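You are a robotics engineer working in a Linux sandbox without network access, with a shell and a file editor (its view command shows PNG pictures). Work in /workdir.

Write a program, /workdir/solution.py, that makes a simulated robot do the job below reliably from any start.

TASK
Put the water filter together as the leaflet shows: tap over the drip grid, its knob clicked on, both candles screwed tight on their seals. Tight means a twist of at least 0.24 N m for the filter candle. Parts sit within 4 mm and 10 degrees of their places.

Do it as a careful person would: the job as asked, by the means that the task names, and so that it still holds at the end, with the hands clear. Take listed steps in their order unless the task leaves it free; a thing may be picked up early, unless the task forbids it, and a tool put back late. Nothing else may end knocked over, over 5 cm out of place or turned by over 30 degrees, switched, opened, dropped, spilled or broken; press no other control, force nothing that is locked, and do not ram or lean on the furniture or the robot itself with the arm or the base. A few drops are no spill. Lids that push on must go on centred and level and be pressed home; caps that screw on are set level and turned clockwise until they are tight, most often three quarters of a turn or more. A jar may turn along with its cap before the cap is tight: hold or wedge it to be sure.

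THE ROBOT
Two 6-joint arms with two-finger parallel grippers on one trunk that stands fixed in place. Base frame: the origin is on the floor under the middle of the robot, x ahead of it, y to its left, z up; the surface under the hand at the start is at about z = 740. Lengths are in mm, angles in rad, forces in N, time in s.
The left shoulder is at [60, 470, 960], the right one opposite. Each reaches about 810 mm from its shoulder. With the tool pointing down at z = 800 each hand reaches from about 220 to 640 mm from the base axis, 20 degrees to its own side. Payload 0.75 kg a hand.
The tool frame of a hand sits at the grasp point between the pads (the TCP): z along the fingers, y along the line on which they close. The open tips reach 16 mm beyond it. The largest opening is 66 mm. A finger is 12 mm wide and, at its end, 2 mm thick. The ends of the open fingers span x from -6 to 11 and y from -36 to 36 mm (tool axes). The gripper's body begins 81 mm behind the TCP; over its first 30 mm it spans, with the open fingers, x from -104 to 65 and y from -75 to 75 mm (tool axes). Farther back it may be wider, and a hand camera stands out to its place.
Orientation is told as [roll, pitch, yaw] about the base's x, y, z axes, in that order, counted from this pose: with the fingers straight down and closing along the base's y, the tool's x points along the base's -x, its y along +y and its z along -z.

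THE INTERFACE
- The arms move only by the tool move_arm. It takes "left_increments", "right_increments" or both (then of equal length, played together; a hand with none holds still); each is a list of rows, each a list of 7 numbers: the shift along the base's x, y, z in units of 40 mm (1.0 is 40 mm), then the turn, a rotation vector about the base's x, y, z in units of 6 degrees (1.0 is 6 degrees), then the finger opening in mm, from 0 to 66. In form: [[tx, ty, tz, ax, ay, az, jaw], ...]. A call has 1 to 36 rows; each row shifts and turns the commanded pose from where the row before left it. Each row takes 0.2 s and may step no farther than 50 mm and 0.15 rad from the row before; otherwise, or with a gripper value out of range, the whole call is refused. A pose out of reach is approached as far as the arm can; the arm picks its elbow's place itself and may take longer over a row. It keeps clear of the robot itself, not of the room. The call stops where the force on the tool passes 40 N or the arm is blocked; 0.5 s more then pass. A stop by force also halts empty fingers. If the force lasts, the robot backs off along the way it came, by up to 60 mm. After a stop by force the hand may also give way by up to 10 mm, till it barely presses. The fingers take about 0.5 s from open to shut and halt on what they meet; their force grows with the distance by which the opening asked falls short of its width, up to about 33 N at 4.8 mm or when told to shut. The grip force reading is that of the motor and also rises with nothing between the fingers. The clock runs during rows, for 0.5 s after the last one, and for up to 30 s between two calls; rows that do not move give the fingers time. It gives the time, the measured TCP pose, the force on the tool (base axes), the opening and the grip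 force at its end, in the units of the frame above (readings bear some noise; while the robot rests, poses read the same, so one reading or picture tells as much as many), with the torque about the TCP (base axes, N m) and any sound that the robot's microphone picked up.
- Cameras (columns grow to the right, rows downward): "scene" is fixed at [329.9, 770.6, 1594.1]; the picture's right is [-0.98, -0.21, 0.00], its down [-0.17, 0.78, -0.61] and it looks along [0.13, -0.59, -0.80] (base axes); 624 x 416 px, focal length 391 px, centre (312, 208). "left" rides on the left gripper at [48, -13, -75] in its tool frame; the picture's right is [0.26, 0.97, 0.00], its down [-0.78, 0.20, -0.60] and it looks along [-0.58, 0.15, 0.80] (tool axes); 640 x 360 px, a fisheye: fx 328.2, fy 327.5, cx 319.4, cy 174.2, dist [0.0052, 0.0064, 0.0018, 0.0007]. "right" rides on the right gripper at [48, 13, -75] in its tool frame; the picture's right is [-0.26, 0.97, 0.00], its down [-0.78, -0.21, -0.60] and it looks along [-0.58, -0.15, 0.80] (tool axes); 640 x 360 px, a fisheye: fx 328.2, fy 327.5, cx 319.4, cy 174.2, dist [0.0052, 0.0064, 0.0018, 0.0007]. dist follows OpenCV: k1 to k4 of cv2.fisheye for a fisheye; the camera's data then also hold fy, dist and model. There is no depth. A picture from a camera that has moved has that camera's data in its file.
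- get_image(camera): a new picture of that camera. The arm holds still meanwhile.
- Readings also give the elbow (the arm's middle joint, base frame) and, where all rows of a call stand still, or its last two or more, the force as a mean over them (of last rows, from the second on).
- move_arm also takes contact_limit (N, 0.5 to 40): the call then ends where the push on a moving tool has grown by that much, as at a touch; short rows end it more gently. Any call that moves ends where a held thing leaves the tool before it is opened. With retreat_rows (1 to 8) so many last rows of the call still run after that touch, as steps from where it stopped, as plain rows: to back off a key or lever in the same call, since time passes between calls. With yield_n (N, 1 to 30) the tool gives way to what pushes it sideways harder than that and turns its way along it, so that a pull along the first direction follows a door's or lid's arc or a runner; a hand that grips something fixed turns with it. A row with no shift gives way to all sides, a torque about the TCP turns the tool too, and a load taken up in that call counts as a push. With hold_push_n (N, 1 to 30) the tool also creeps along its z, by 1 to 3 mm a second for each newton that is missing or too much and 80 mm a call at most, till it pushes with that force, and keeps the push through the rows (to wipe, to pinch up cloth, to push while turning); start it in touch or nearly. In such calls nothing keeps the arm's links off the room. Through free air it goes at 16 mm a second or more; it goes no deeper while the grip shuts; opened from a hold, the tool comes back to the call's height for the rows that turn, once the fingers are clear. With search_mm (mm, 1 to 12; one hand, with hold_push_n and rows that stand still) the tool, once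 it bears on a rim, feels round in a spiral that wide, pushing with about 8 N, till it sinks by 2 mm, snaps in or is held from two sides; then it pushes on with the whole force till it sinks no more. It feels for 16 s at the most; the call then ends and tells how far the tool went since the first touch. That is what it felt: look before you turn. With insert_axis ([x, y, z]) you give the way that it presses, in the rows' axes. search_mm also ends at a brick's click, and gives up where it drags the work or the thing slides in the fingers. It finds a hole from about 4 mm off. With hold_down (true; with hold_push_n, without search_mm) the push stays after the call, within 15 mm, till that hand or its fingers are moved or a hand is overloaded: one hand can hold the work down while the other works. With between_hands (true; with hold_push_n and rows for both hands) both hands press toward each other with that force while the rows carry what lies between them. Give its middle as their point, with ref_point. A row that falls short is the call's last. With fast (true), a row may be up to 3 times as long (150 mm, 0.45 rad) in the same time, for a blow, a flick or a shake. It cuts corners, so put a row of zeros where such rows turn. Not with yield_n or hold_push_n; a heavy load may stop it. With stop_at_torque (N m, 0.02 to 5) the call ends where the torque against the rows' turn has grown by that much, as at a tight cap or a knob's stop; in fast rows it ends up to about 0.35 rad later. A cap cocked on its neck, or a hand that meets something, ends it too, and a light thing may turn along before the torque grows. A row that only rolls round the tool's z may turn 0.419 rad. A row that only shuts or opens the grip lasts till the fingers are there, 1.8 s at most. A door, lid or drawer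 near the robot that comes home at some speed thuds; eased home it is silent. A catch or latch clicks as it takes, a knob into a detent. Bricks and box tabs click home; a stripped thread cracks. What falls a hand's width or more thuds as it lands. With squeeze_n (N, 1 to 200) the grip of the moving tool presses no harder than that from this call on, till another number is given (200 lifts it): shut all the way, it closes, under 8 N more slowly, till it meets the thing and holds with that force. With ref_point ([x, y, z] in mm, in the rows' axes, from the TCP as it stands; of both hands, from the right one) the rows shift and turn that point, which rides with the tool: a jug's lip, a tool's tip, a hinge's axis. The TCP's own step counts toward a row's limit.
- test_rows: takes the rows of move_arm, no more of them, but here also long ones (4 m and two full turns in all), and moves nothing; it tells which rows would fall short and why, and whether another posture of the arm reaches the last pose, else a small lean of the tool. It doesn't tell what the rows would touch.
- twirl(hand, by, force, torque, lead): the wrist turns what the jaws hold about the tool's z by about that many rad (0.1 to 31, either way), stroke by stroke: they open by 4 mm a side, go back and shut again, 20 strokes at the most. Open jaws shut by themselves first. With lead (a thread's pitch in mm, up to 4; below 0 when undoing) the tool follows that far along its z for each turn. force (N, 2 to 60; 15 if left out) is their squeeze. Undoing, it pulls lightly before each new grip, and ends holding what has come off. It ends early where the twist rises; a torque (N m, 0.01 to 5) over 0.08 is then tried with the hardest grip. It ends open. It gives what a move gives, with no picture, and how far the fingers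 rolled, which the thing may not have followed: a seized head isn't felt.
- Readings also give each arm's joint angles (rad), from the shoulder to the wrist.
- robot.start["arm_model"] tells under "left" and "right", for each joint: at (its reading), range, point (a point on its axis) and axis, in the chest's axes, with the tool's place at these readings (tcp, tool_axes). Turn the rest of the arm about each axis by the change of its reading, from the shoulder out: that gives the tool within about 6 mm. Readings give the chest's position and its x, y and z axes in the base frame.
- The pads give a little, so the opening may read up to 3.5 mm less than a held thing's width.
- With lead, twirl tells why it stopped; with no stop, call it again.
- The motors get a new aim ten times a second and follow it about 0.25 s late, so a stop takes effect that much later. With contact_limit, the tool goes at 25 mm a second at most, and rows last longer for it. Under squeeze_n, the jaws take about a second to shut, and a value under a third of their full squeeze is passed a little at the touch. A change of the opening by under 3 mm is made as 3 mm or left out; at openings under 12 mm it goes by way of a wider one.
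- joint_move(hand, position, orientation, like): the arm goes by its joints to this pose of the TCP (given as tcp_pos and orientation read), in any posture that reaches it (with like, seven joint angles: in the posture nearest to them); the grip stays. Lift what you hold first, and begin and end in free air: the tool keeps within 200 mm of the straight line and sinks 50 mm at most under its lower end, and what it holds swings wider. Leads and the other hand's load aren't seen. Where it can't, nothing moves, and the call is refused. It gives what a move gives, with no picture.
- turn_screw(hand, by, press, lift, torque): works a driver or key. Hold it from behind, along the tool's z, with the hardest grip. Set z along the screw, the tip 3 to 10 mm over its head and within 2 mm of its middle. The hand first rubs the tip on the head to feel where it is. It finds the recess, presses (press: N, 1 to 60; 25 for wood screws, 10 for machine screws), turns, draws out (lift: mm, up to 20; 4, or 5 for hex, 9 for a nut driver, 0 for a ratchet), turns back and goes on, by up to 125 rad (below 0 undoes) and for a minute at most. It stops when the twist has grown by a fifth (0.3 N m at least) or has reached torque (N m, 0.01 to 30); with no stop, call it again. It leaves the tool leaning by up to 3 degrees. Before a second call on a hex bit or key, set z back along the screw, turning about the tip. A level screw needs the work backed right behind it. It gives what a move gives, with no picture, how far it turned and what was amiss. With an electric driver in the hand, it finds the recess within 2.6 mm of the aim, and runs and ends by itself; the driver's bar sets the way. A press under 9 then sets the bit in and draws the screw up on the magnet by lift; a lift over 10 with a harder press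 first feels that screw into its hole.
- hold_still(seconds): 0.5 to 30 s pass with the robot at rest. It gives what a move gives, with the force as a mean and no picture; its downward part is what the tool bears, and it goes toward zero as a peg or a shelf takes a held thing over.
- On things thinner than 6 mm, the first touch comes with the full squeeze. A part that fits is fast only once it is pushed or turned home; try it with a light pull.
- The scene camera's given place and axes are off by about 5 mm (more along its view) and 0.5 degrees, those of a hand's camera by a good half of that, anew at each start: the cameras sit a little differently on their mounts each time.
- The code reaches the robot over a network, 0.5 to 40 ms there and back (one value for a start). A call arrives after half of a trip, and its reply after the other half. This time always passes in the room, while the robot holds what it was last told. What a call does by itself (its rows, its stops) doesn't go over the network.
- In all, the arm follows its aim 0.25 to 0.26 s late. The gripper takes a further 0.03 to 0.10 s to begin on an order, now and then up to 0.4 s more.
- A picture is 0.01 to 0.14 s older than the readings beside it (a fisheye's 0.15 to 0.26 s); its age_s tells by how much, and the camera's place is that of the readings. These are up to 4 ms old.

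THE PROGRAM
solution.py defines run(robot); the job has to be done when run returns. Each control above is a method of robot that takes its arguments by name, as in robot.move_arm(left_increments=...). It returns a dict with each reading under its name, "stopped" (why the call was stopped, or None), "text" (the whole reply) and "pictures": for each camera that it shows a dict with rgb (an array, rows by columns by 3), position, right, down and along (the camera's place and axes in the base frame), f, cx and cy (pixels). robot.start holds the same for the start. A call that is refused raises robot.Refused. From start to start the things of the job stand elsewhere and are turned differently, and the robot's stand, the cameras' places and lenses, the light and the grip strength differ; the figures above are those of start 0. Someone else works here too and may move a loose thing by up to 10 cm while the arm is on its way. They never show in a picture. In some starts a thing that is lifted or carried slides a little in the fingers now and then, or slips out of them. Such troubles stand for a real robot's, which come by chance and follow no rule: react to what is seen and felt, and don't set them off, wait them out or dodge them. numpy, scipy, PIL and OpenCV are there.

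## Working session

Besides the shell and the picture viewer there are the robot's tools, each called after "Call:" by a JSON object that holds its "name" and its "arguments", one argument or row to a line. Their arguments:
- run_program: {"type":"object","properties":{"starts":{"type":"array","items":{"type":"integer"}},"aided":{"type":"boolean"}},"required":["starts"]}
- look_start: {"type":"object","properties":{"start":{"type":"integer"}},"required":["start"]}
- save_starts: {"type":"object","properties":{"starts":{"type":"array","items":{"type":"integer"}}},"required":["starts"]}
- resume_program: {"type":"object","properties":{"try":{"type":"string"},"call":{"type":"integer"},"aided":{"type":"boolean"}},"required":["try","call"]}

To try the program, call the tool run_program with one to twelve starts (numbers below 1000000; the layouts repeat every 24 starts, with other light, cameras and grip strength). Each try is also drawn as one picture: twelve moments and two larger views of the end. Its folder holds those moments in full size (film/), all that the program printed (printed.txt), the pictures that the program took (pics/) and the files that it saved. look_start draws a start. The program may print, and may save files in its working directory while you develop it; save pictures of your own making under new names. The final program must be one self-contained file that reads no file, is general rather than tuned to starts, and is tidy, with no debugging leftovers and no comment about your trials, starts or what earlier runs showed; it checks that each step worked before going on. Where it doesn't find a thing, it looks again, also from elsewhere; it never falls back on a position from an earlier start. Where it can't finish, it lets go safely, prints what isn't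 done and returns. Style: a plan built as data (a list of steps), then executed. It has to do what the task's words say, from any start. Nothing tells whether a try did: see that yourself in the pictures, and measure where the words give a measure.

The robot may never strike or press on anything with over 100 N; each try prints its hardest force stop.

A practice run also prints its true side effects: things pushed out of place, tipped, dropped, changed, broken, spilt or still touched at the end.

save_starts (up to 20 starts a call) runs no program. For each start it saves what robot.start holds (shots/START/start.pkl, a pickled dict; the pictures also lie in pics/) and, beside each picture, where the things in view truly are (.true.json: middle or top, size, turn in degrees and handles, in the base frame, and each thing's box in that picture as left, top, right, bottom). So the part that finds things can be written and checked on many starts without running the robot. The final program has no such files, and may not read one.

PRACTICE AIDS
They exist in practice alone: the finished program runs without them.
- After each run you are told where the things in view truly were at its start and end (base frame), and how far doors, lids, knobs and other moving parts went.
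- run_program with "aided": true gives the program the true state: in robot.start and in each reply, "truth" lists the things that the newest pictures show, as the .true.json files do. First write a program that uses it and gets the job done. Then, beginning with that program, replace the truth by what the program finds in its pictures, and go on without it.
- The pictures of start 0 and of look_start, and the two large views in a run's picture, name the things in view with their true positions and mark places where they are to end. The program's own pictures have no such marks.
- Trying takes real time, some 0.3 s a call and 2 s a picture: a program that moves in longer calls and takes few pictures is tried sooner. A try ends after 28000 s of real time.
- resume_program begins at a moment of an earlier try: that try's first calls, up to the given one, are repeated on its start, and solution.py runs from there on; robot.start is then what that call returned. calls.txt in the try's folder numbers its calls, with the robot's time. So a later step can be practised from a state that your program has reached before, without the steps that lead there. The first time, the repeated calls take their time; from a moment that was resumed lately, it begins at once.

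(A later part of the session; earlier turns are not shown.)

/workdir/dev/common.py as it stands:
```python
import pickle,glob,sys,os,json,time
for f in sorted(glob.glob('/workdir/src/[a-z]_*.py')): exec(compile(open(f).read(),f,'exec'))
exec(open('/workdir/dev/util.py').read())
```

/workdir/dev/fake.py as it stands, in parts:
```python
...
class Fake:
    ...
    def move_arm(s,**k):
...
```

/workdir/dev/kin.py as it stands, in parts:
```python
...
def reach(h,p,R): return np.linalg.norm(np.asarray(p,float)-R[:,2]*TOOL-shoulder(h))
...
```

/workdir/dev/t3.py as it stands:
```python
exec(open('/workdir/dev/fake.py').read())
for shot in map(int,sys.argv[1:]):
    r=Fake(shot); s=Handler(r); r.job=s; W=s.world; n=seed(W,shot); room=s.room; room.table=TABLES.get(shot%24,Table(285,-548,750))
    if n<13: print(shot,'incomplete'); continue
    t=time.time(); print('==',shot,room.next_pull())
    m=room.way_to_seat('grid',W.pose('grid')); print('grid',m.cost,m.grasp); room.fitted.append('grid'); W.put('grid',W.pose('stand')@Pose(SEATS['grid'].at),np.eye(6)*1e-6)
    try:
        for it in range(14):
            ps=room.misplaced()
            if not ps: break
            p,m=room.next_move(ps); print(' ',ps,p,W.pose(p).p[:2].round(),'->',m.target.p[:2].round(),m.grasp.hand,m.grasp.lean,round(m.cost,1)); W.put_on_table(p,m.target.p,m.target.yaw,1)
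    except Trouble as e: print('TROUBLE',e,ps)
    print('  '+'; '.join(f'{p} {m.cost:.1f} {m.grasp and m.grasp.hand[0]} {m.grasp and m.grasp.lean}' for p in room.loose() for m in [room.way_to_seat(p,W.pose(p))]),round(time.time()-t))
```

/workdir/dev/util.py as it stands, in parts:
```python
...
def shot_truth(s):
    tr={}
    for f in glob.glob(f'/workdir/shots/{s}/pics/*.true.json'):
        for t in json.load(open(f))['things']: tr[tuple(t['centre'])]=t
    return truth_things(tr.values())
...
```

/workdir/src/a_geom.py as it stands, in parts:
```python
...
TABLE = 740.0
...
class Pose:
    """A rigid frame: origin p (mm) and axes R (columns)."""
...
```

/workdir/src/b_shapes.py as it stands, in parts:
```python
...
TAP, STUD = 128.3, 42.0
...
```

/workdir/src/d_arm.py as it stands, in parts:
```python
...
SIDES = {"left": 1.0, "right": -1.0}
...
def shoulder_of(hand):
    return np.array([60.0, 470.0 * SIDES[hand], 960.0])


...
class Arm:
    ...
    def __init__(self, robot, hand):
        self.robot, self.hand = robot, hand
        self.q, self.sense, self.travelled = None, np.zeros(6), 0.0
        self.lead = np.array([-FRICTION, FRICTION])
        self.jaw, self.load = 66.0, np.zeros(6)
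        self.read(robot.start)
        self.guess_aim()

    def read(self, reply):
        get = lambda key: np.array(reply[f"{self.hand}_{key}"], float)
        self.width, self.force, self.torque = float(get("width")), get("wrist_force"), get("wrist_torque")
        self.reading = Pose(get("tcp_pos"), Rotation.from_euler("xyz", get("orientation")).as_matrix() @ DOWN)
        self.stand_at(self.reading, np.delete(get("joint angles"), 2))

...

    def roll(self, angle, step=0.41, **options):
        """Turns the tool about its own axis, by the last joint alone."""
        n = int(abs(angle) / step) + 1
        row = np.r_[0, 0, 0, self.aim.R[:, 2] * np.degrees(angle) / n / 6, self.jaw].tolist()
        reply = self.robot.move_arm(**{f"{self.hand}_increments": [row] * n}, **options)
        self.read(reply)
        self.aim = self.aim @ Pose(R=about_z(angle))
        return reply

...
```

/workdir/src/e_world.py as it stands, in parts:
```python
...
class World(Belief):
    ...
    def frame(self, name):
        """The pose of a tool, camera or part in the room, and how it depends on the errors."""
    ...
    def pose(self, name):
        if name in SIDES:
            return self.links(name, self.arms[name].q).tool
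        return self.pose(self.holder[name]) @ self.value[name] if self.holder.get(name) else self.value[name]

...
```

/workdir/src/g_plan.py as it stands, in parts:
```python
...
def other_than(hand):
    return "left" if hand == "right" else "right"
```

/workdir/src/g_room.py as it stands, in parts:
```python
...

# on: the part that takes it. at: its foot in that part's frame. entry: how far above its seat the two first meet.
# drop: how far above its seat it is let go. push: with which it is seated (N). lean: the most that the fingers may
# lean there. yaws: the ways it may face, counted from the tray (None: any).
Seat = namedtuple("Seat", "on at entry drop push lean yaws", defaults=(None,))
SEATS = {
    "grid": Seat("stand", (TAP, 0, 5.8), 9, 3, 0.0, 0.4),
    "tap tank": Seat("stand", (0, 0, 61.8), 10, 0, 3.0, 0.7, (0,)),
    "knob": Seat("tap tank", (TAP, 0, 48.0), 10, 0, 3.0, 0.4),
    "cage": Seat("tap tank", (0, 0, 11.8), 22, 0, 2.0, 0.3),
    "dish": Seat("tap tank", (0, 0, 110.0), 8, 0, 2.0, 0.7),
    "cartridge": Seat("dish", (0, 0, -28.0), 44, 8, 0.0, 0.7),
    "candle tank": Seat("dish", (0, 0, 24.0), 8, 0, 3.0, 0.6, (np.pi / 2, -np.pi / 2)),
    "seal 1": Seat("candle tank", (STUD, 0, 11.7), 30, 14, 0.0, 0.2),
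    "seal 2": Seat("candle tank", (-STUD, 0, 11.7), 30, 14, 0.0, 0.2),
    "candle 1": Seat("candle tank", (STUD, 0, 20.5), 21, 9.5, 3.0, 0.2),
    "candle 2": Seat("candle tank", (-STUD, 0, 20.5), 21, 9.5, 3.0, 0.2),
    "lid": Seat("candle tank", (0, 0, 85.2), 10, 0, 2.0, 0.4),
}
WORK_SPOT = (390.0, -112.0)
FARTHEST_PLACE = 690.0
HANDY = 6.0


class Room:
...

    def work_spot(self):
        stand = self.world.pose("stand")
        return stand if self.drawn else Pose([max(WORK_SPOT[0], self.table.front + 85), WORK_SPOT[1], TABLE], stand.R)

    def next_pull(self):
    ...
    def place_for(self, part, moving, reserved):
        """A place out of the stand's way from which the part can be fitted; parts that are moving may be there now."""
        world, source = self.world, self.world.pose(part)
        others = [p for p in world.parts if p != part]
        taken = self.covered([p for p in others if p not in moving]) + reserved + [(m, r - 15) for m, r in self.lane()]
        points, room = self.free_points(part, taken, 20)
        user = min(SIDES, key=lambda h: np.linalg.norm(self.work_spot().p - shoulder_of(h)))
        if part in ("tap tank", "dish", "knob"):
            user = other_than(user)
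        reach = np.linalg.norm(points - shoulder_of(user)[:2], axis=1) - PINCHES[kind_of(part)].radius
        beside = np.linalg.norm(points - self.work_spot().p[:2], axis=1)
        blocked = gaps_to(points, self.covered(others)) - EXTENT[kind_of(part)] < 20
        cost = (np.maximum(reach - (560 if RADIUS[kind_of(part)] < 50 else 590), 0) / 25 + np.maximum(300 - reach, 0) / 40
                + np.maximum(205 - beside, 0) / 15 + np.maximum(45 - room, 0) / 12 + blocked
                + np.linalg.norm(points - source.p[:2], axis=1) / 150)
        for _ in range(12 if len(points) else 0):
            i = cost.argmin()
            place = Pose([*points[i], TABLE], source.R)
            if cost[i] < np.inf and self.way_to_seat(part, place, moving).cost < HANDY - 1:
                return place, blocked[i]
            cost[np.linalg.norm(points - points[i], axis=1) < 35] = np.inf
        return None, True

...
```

```bash
cd /workdir; cp -r src /tmp/src_bak1; python3 - <<'EOF'
import re
def sub(f,a,b,n=1):
    s=open(f).read(); assert s.count(a)>=1,(f,a); open(f,'w').write(s.replace(a,b) if n==0 else s.replace(a,b,n))
# ---- arm
sub('src/d_arm.py','''        self.jaw, self.load = 66.0, np.zeros(6)
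''','''        self.jaw, self.load, self.heard = 66.0, np.zeros(6), ""
''')
sub('src/d_arm.py','''        self.reading = Pose(get("tcp_pos")''','''        self.heard += str(reply.get("heard") or "")
        self.reading = Pose(get("tcp_pos")''')
sub('src/d_arm.py','''    def roll(self, angle, step=0.41, **options):
        """Turns the tool about its own axis, by the last joint alone."""
        n = int(abs(angle) / step) + 1
        row = np.r_[0, 0, 0, self.aim.R[:, 2] * np.degrees(angle) / n / 6, self.jaw].tolist()
        reply = self.robot.move_arm(**{f"{self.hand}_increments": [row] * n}, **options)
''','''    def roll(self, angle):
        """Turns the tool about its own axis, by the last joint alone."""
        n = int(abs(angle) / 0.41) + 1
        row = np.r_[0, 0, 0, self.aim.R[:, 2] * np.degrees(angle) / n / 6, self.jaw].tolist()
        reply = self.robot.move_arm(**{f"{self.hand}_increments": [row] * n})
''')
# ---- room
s=open('src/g_room.py').read()
a=s.index('# on: the part that takes it'); b=s.index('FARTHEST_PLACE')
s=s[:a]+'''# on: the part that takes it. at: its foot in that part's frame. entry: how far above its seat the two first meet.
# drop: how far above its seat it is let go. push: with which it is seated (N). stir: the radius of the circles in
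# which it feels its way in. lean: the most that the fingers may lean there. yaws: the ways it may face, counted from
# the tray (None: any). rest: how far above its seat it stays until it is screwed down.
Seat = namedtuple("Seat", "on at entry drop push stir lean yaws rest", defaults=(None, 0.0))
SEATS = {
    "grid": Seat("stand", (TAP, 0, 5.8), 9, 3, 0.0, 0, 0.4),
    "tap tank": Seat("stand", (0, 0, 61.8), 10, 0, 2.0, 3.0, 0.7, (0,)),
    "knob": Seat("tap tank", (TAP, 0, 48.0), 10, 0, 1.5, 2.0, 0.4),
    "cage": Seat("tap tank", (0, 0, 11.8), 22, 1, 0.0, 0, 0.3),
    "dish": Seat("tap tank", (0, 0, 110.0), 8, 0, 2.0, 4.0, 0.7),
    "cartridge": Seat("dish", (0, 0, -28.0), 44, 8, 0.0, 0, 0.7),
    "candle tank": Seat("dish", (0, 0, 23.5), 8, 0, 2.0, 4.0, 0.6, (0.05 - np.pi / 2, 0.05 + np.pi / 2)),
    "seal 1": Seat("candle tank", (STUD, 0, 11.7), 30, 14, 0.0, 0, 0.2),
    "seal 2": Seat("candle tank", (-STUD, 0, 11.7), 30, 14, 0.0, 0, 0.2),
    "candle 1": Seat("candle tank", (STUD, 0, 21.0), 21, 9.2, 3.0, 0, 0.2, rest=9.2),
    "candle 2": Seat("candle tank", (-STUD, 0, 21.0), 21, 9.2, 3.0, 0, 0.2, rest=9.2),
    "lid": Seat("candle tank", (0, 0, 85.2), 10, 0, 2.0, 4.0, 0.4),
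}
BUILDER = "right"
BUILDING_REACH = 462.0
'''+s[b:]
s=s.replace('''    def work_spot(self):
        stand = self.world.pose("stand")
        return stand if self.drawn else Pose([max(WORK_SPOT[0], self.table.front + 85), WORK_SPOT[1], TABLE], stand.R)
''','''    def stack_on(self, base):
        """A part with all that has been fitted on it."""
        return [base] + [p for part in self.fitted if SEATS[part].on == base for p in self.stack_on(part)]

    def work_spot(self):
        """Where the stand is well on the table, and the top of the finished filter is within the builder's reach."""
        stand, shoulder = self.world.pose("stand"), shoulder_of(BUILDER)
        x = np.clip(self.table.front + 88, 375, 420)
        y = shoulder[1] - SIDES[BUILDER] * np.sqrt(BUILDING_REACH ** 2 - (x - shoulder[0]) ** 2)
        return stand if self.drawn else Pose([x, y, TABLE], stand.R)
''')
s=s.replace('''        user = min(SIDES, key=lambda h: np.linalg.norm(self.work_spot().p - shoulder_of(h)))
        if part in ("tap tank", "dish", "knob"):
            user = other_than(user)
''','''        user = other_than(BUILDER) if part in ("tap tank", "dish", "knob") else BUILDER
''')
open('src/g_room.py','w').write(s)
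EOF
for k in "0 1 2 3 4 5 6 7 8 9 10 11" "12 13 14 15 16 17 18 19 20 21 22 23"; do OMP_NUM_THREADS=1 python3 dev/t3.py $k > /tmp/t3_${k:0:2}.txt 2>&1 & done; wait; cat /tmp/t3_*.txt | grep -v "^grid" | sed "s/^  \[[^]]*\]/  /" | cut -c1-260 | head -190
```

```text
== 12 (Grasp(hand='left', bearing=-2.3795405122327984, side=1, lean=0.65), array([ 375.  , -132.04,  770.  ]))
   lid [ 443. -279.] -> [ 424. -364.] right 0 0.0
   cage [483. 319.] -> [330.  22.] left 0 0.0
   cage [330.  22.] -> [ 600. -398.] right 0 0.1
   candle 1 [471. -92.] -> [ 539. -489.] right 0 0.1
   seal 2 [367. -49.] -> [321.  58.] right 0.13 0.1
   seal 1 [389.  75.] -> [ 546. -227.] right 0.26 1.0
  tap tank 2.0 l 0.52; knob 3.6 l 0.39; cage 0.0 r 0; dish 2.6 l 0.52; cartridge 3.3 l 0.65; candle tank 1.1 r 0.39; seal 1 0.3 r 0; seal 2 0.8 r 0.13; candle 1 0.1 r 0; candle 2 0.1 r 0; lid 0.0 r 0 20
== 13 (Grasp(hand='left', bearing=-2.4488556561186114, side=1, lean=0.65), array([ 375.  , -132.04,  770.  ]))
   lid [ 445. -287.] -> [ 439. -364.] right 0 0.0
   cage [486. 289.] -> [330. -23.] left 0 0.1
   cage [330. -23.] -> [ 540. -233.] right 0 0.0
   candle 1 [480. -92.] -> [ 599. -414.] right 0.13 0.1
   seal 1 [368.  29.] -> [321.  88.] left 0 0.0
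   seal 2 [395. -49.] -> [ 366. -497.] right -0.13 0.1
  tap tank 1.8 l 0.52; knob 1.1 l 0.26; cage 0.0 r 0; dish 2.7 l 0.52; cartridge 3.5 l 0.65; candle tank 1.2 r 0.52; seal 1 1.3 r 0.13; seal 2 0.4 r -0.13; candle 1 0.1 r 0.13; candle 2 0.1 r 0; lid 0.0 r 0 17
== 14 (Grasp(hand='left', bearing=-2.050481058004348, side=1, lean=0.39), array([440.99,  -5.19, 770.  ]))
   lid [ 366. -146.] -> [ 566. -259.] right 0 0.0
   cage [397. 438.] -> [277.   7.] left 0 0.1
   cage [277.   7.] -> [ 337. -338.] right 0 0.1
   candle 1 [466. 105.] -> [276.   6.] left 0 0.0
   candle 1 [276.   6.] -> [ 441. -354.] right 0 0.1
   candle 2 [ 671. -157.] -> [ 276. -264.] right 0.52 3.2
   seal 1 [340. 143.] -> [268.  88.] left 0 0.0
   seal 2 [358.   5.] -> [ 268. -332.] right -0.13 0.7
TROUBLE there is no place for the candle tank ['candle tank']
  tap tank 2.1 l 0.52; knob 1.8 l 0.39; cage 0.1 r 0; dish 2.6 l 0.52; cartridge 3.4 l 0.65; candle tank inf None None; seal 1 0.2 r 0.13; seal 2 1.2 r -0.13; candle 1 0.1 r 0; candle 2 1.9 r 0; lid 0.0 r 0 48
== 15 (Grasp(hand='left', bearing=-2.3760253885480114, side=1, lean=0.65), array([ 375.  , -132.04,  770.  ]))
   lid [ 404. -241.] -> [ 454. -349.] right 0 0.0
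   cage [485. 298.] -> [330. -23.] left 0 0.1
   cage [330. -23.] -> [ 360. -488.] right 0 0.1
   candle 1 [482. -64.] -> [ 599. -429.] right 0.13 0.1
   seal 1 [344.  60.] -> [ 486. -497.] right 0.13 0.5
   seal 2 [376. -85.] -> [ 576. -287.] right 0.13 0.1
  tap tank 1.8 l 0.52; knob 1.0 l 0.26; cage 0.1 r 0; dish 2.6 l 0.52; cartridge 3.3 l 0.65; candle tank 0.5 r 0.26; seal 1 0.2 r 0; seal 2 0.6 r -0.13; candle 1 0.1 r 0.13; candle 2 0.3 r 0.13; lid 0.0 r 0 18
== 16 (Grasp(hand='left', bearing=-2.4155198894672494, side=1, lean=0.65), array([ 375.  , -132.04,  770.  ]))
   lid [ 433. -254.] -> [ 439. -364.] right 0 0.0
   cage [485. 290.] -> [330. -38.] left 0.13 0.1
   cage [330. -38.] -> [ 600. -413.] right 0 0.1
   candle 1 [ 506. -104.] -> [ 524. -504.] right 0.13 0.1
   seal 1 [353.  43.] -> [321.  73.] left 0 0.0
   seal 2 [426. -30.] -> [ 531. -242.] right 0.13 0.1
  tap tank 1.9 l 0.52; knob 1.7 l 0.39; cage 0.0 r 0; dish 2.6 l 0.52; cartridge 3.3 l 0.65; candle tank 1.0 r 0.39; seal 1 0.5 r 0.13; seal 2 0.4 r -0.13; candle 1 0.1 r 0.13; candle 2 0.1 r 0; lid 0.0 r 0 18
== 17 (Grasp(hand='left', bearing=-2.450494736005531, side=1, lean=0.65), array([ 375.  , -132.04,  770.  ]))
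   lid [ 421. -263.] -> [ 424. -364.] right 0 0.0
   cage [475. 289.] -> [330.  97.] left 0 0.0
   candle 1 [ 450. -120.] -> [ 539. -249.] right 0 0.0
   seal 1 [332.  -1.] -> [ 576. -407.] right 0 0.1
   seal 2 [ 367. -131.] -> [ 366. -512.] right -0.13 0.1
  tap tank 1.8 l 0.52; knob 1.3 l 0.26; cage 0.7 r 0.26; dish 2.6 l 0.52; cartridge 2.9 l 0.65; candle tank 1.2 r 0.52; seal 1 0.2 r 0.13; seal 2 0.3 r -0.13; candle 1 0.1 r 0.13; candle 2 0.2 r 0.13; lid 0.0 r 0 13
== 18 (Grasp(hand='left', bearing=-2.3114494373855567, side=1, lean=0.65), array([411.34, -92.29, 770.  ]))
   lid [ 389. -201.] -> [ 386. -361.] right 0 0.0
   candle tank [ 642. -105.] -> [ 655. -167.] right 0.39 1.3
   candle 1 [395. -47.] -> [ 561. -366.] right 0 0.0
   seal 2 [281. -14.] -> [ 523. -449.] right 0 0.1
   seal 1 [305. 125.] -> [ 613. -449.] right 0.39 1.0
   cage [391. 344.] -> [277. 100.] left 0 0.0
  tap tank 1.9 l 0.52; knob 1.4 l 0.26; cage 0.3 r 0.26; dish 2.7 l 0.52; cartridge 3.4 l 0.65; candle tank 0.7 r 0.26; seal 1 0.2 r 0.13; seal 2 0.3 r -0.13; candle 1 0.1 r 0.13; candle 2 0.1 r 0; lid 0.1 r 0 18
== 19 (Grasp(hand='left', bearing=-2.43063661075813, side=1, lean=0.65), array([ 375.  , -132.04,  770.  ]))
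   lid [ 424. -300.] -> [ 424. -364.] right 0 0.0
   cage [451. 294.] -> [330.  37.] left 0 0.0
   cage [330.  37.] -> [ 540. -248.] right 0.13 0.1
   candle 1 [ 515. -119.] -> [ 569. -444.] right 0.13 0.1
   seal 1 [387. -20.] -> [321.  73.] left 0.13 0.1
   seal 2 [ 419. -143.] -> [ 381. -512.] right -0.13 0.1
  tap tank 1.9 l 0.52; knob 1.8 l 0.39; cage 0.0 r 0; dish 2.6 l 0.52; cartridge 3.0 l 0.65; candle tank 1.1 r 0.39; seal 1 0.5 r 0.13; seal 2 0.4 r -0.13; candle 1 0.1 r 0.13; candle 2 0.2 r 0.13; lid 0.0 r 0 17
== 20 (Grasp(hand='left', bearing=-2.2898298649611832, side=1, lean=0.65), array([407.81, -94.55, 770.  ]))
   lid [ 425. -255.] -> [ 424. -364.] right 0 0.0
   cage [466. 297.] -> [330. -23.] left 0 0.1
   cage [330. -23.] -> [ 540. -263.] right 0 0.0
   candle 1 [494. -72.] -> [ 569. -444.] right 0.13 0.2
   seal 1 [343.  55.] -> [ 366. -512.] right -0.26 1.1
   seal 2 [ 335. -101.] -> [ 456. -512.] right 0 0.1
  tap tank 1.8 l 0.52; knob 1.4 l 0.26; cage 0.0 r 0; dish 2.6 l 0.52; cartridge 3.4 l 0.65; candle tank 0.8 r 0.39; seal 1 0.8 r 0; seal 2 0.3 r -0.13; candle 1 0.1 r 0.13; candle 2 0.1 r 0; lid 0.0 r 0 19
== 21 (Grasp(hand='left', bearing=-2.4212539860698623, side=1, lean=0.65), array([ 375.  , -132.04,  770.  ]))
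   lid [ 425. -251.] -> [ 454. -349.] right 0 0.0
   cage [467. 317.] -> [330.  82.] left 0 0.0
   candle 1 [442. -63.] -> [ 599. -429.] right 0 0.1
   seal 1 [442.  25.] -> [ 546. -242.] right 0.26 0.5
   seal 2 [369.   5.] -> [ 366. -482.] right -0.13 0.5
  tap tank 2.1 l 0.52; knob 1.6 l 0.39; cage 0.4 r 0.26; dish 2.6 l 0.52; cartridge 3.5 l 0.65; candle tank 0.9 r 0.39; seal 1 0.2 r 0.13; seal 2 0.5 r -0.13; candle 1 0.1 r 0.13; candle 2 0.5 r 0.13; lid 0.0 r 0 18
== 22 (Grasp(hand='left', bearing=-2.3733703272072146, side=1, lean=0.65), array([ 375.  , -132.04,  770.  ]))
   lid [ 425. -292.] -> [ 454. -349.] right 0 0.0
   cage [498. 333.] -> [330.   7.] left 0 0.0
   cage [330.   7.] -> [ 555. -233.] right 0 0.0
   candle 1 [ 496. -111.] -> [ 614. -414.] right 0.13 0.1
   seal 1 [395.  97.] -> [321.  73.] left 0 0.0
   seal 2 [420. -90.] -> [ 381. -482.] right -0.13 0.1
  tap tank 1.9 l 0.52; knob 1.9 l 0.39; cage 0.0 r 0; dish 2.6 l 0.52; cartridge 3.4 l 0.65; candle tank 1.6 r 0.52; seal 1 0.5 r 0.13; seal 2 0.4 r -0.13; candle 1 0.1 r 0.13; candle 2 0.6 r 0.13; lid 0.0 r 0 18
== 23 (Grasp(hand='left', bearing=-2.4279050946248866, side=1, lean=0.65), array([ 375.  , -132.04,  770.  ]))
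   lid [ 435. -296.] -> [ 439. -364.] right 0 0.0
   cage [490. 298.] -> [330.  97.] left 0 0.0
   candle 1 [442. -91.] -> [ 554. -249.] right 0 0.0
   seal 1 [514. -98.] -> [ 591. -422.] right 0.13 0.1
   seal 2 [358.   6.] -> [ 366. -497.] right -0.13 0.4
  tap tank 1.9 l 0.52; knob 1.4 l 0.39; cage 0.7 r 0.26; dish 2.6 l 0.52; cartridge 3.1 l 0.65; candle tank 1.2 r 0.39; seal 1 0.2 r 0.13; seal 2 0.3 r -0.13; candle 1 0.1 r 0.13; candle 2 0.1 r 0; lid 0.0 r 0 17bash: /tmp/t3_${k:0:2}.txt: ambiguous redirect
```

```bash
cd /workdir; (OMP_NUM_THREADS=1 python3 dev/t3.py 0 1 2 3 4 5 6 7 8 9 10 11 > /tmp/t3_a.txt 2>&1 &) ; grep -A12 "== 14" /tmp/t3_12.txt | cut -c1-200; cat dev/top.py; python3 - <<'EOF'
exec(open('/workdir/dev/common.py').read())
for k,p in shot_truth(14): print(k,p.p.round(),round(np.degrees(p.yaw)))
EOF
```

```text
== 14 (Grasp(hand='left', bearing=-2.050481058004348, side=1, lean=0.39), array([440.99,  -5.19, 770.  ]))
grid 0.413192839550104 Grasp(hand='left', bearing=4.1887902047863905, side=1, lean=0)
  ['lid', 'candle tank', 'cage', 'candle 1', 'candle 2', 'seal 1', 'seal 2'] lid [ 366. -146.] -> [ 566. -259.] right 0 0.0
  ['candle tank', 'cage', 'candle 1', 'candle 2', 'seal 1', 'seal 2'] cage [397. 438.] -> [277.   7.] left 0 0.1
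  ['candle tank', 'cage', 'candle 1', 'candle 2', 'seal 1', 'seal 2'] cage [277.   7.] -> [ 337. -338.] right 0 0.1
  ['candle tank', 'candle 1', 'candle 2', 'seal 1', 'seal 2'] candle 1 [466. 105.] -> [276.   6.] left 0 0.0
  ['candle tank', 'candle 1', 'candle 2', 'seal 1', 'seal 2'] candle 1 [276.   6.] -> [ 441. -354.] right 0 0.1
  ['candle tank', 'candle 2', 'seal 1', 'seal 2'] candle 2 [ 671. -157.] -> [ 276. -264.] right 0.52 3.2
  ['candle tank', 'seal 1', 'seal 2'] seal 1 [340. 143.] -> [268.  88.] left 0 0.0
  ['candle tank', 'seal 2'] seal 2 [358.   5.] -> [ 268. -332.] right -0.13 0.7
TROUBLE there is no place for the candle tank ['candle tank']
  tap tank 2.1 l 0.52; knob 1.8 l 0.39; cage 0.1 r 0; dish 2.6 l 0.52; cartridge 3.4 l 0.65; candle tank inf None None; seal 1 0.2 r 0.13; seal 2 1.2 r -0.13; candle 1 0.1 r 0; candle 2 1.9 r 0; lid 0
== 15 (Grasp(hand='left', bearing=-2.3760253885480114, side=1, lean=0.65), array([ 375.  , -132.04,  770.  ]))
exec(open('/workdir/dev/common.py').read())
def draw(things,title='',extra=None,S=0.36):
    W,H=int(1500*S),int(760*S); im=np.full((H,W,3),255,np.uint8)
    px=lambda p:(int((800-p[1])*S),int((900-p[0])*S))
    for h in SIDES:
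        for r in (556,604): cv2.circle(im,px(shoulder_of(h)),int(r*S),(220,220,220),1)
    cv2.line(im,px((290,750)),px((290,-560)),(0,0,0),1)
    for k,p in things:
        for s in SHAPES[kind_of(k)]:
            cv2.circle(im,px(p.out([*s.at,0])),int(max(c[0] for c in s.profile)*S),tuple(int(0.8*c) for c in s.colour[::-1]),2)
        cv2.putText(im,k.replace('candle tank','CT')[:4],px(p.p+[0,14,0]),0,0.33,(0,0,0))
    cv2.circle(im,px((390,-112)),int(94*S),(0,200,0),1)
    cv2.putText(im,title,(5,15),0,0.5,(0,0,0)); return im
if __name__=='__main__':
    ss=[int(a) for a in sys.argv[1:]]
    ims=[draw(shot_truth(s),str(s)) for s in ss]
    while len(ims)%3: ims.append(ims[0]*0)
    cv2.imwrite('/workdir/dev/m.png',np.vstack([np.hstack(ims[i:i+3]) for i in range(0,len(ims),3)]))
stand [595. 291. 740.] -177
grid [349. 234. 740.] 91
tap tank [625. 495. 740.] -180
cage [397. 438. 740.] 88
dish [372. 602. 740.] 79
cartridge [556. 672. 740.] 108
candle tank [616.  67. 740.] -96
lid [ 366. -146.  740.] 100
seal [340. 143. 740.] 81
seal [358.   5. 740.] 105
knob [392. 315. 740.] 115
candle [466. 105. 740.] 96
candle [ 671. -157.  740.] 62
```

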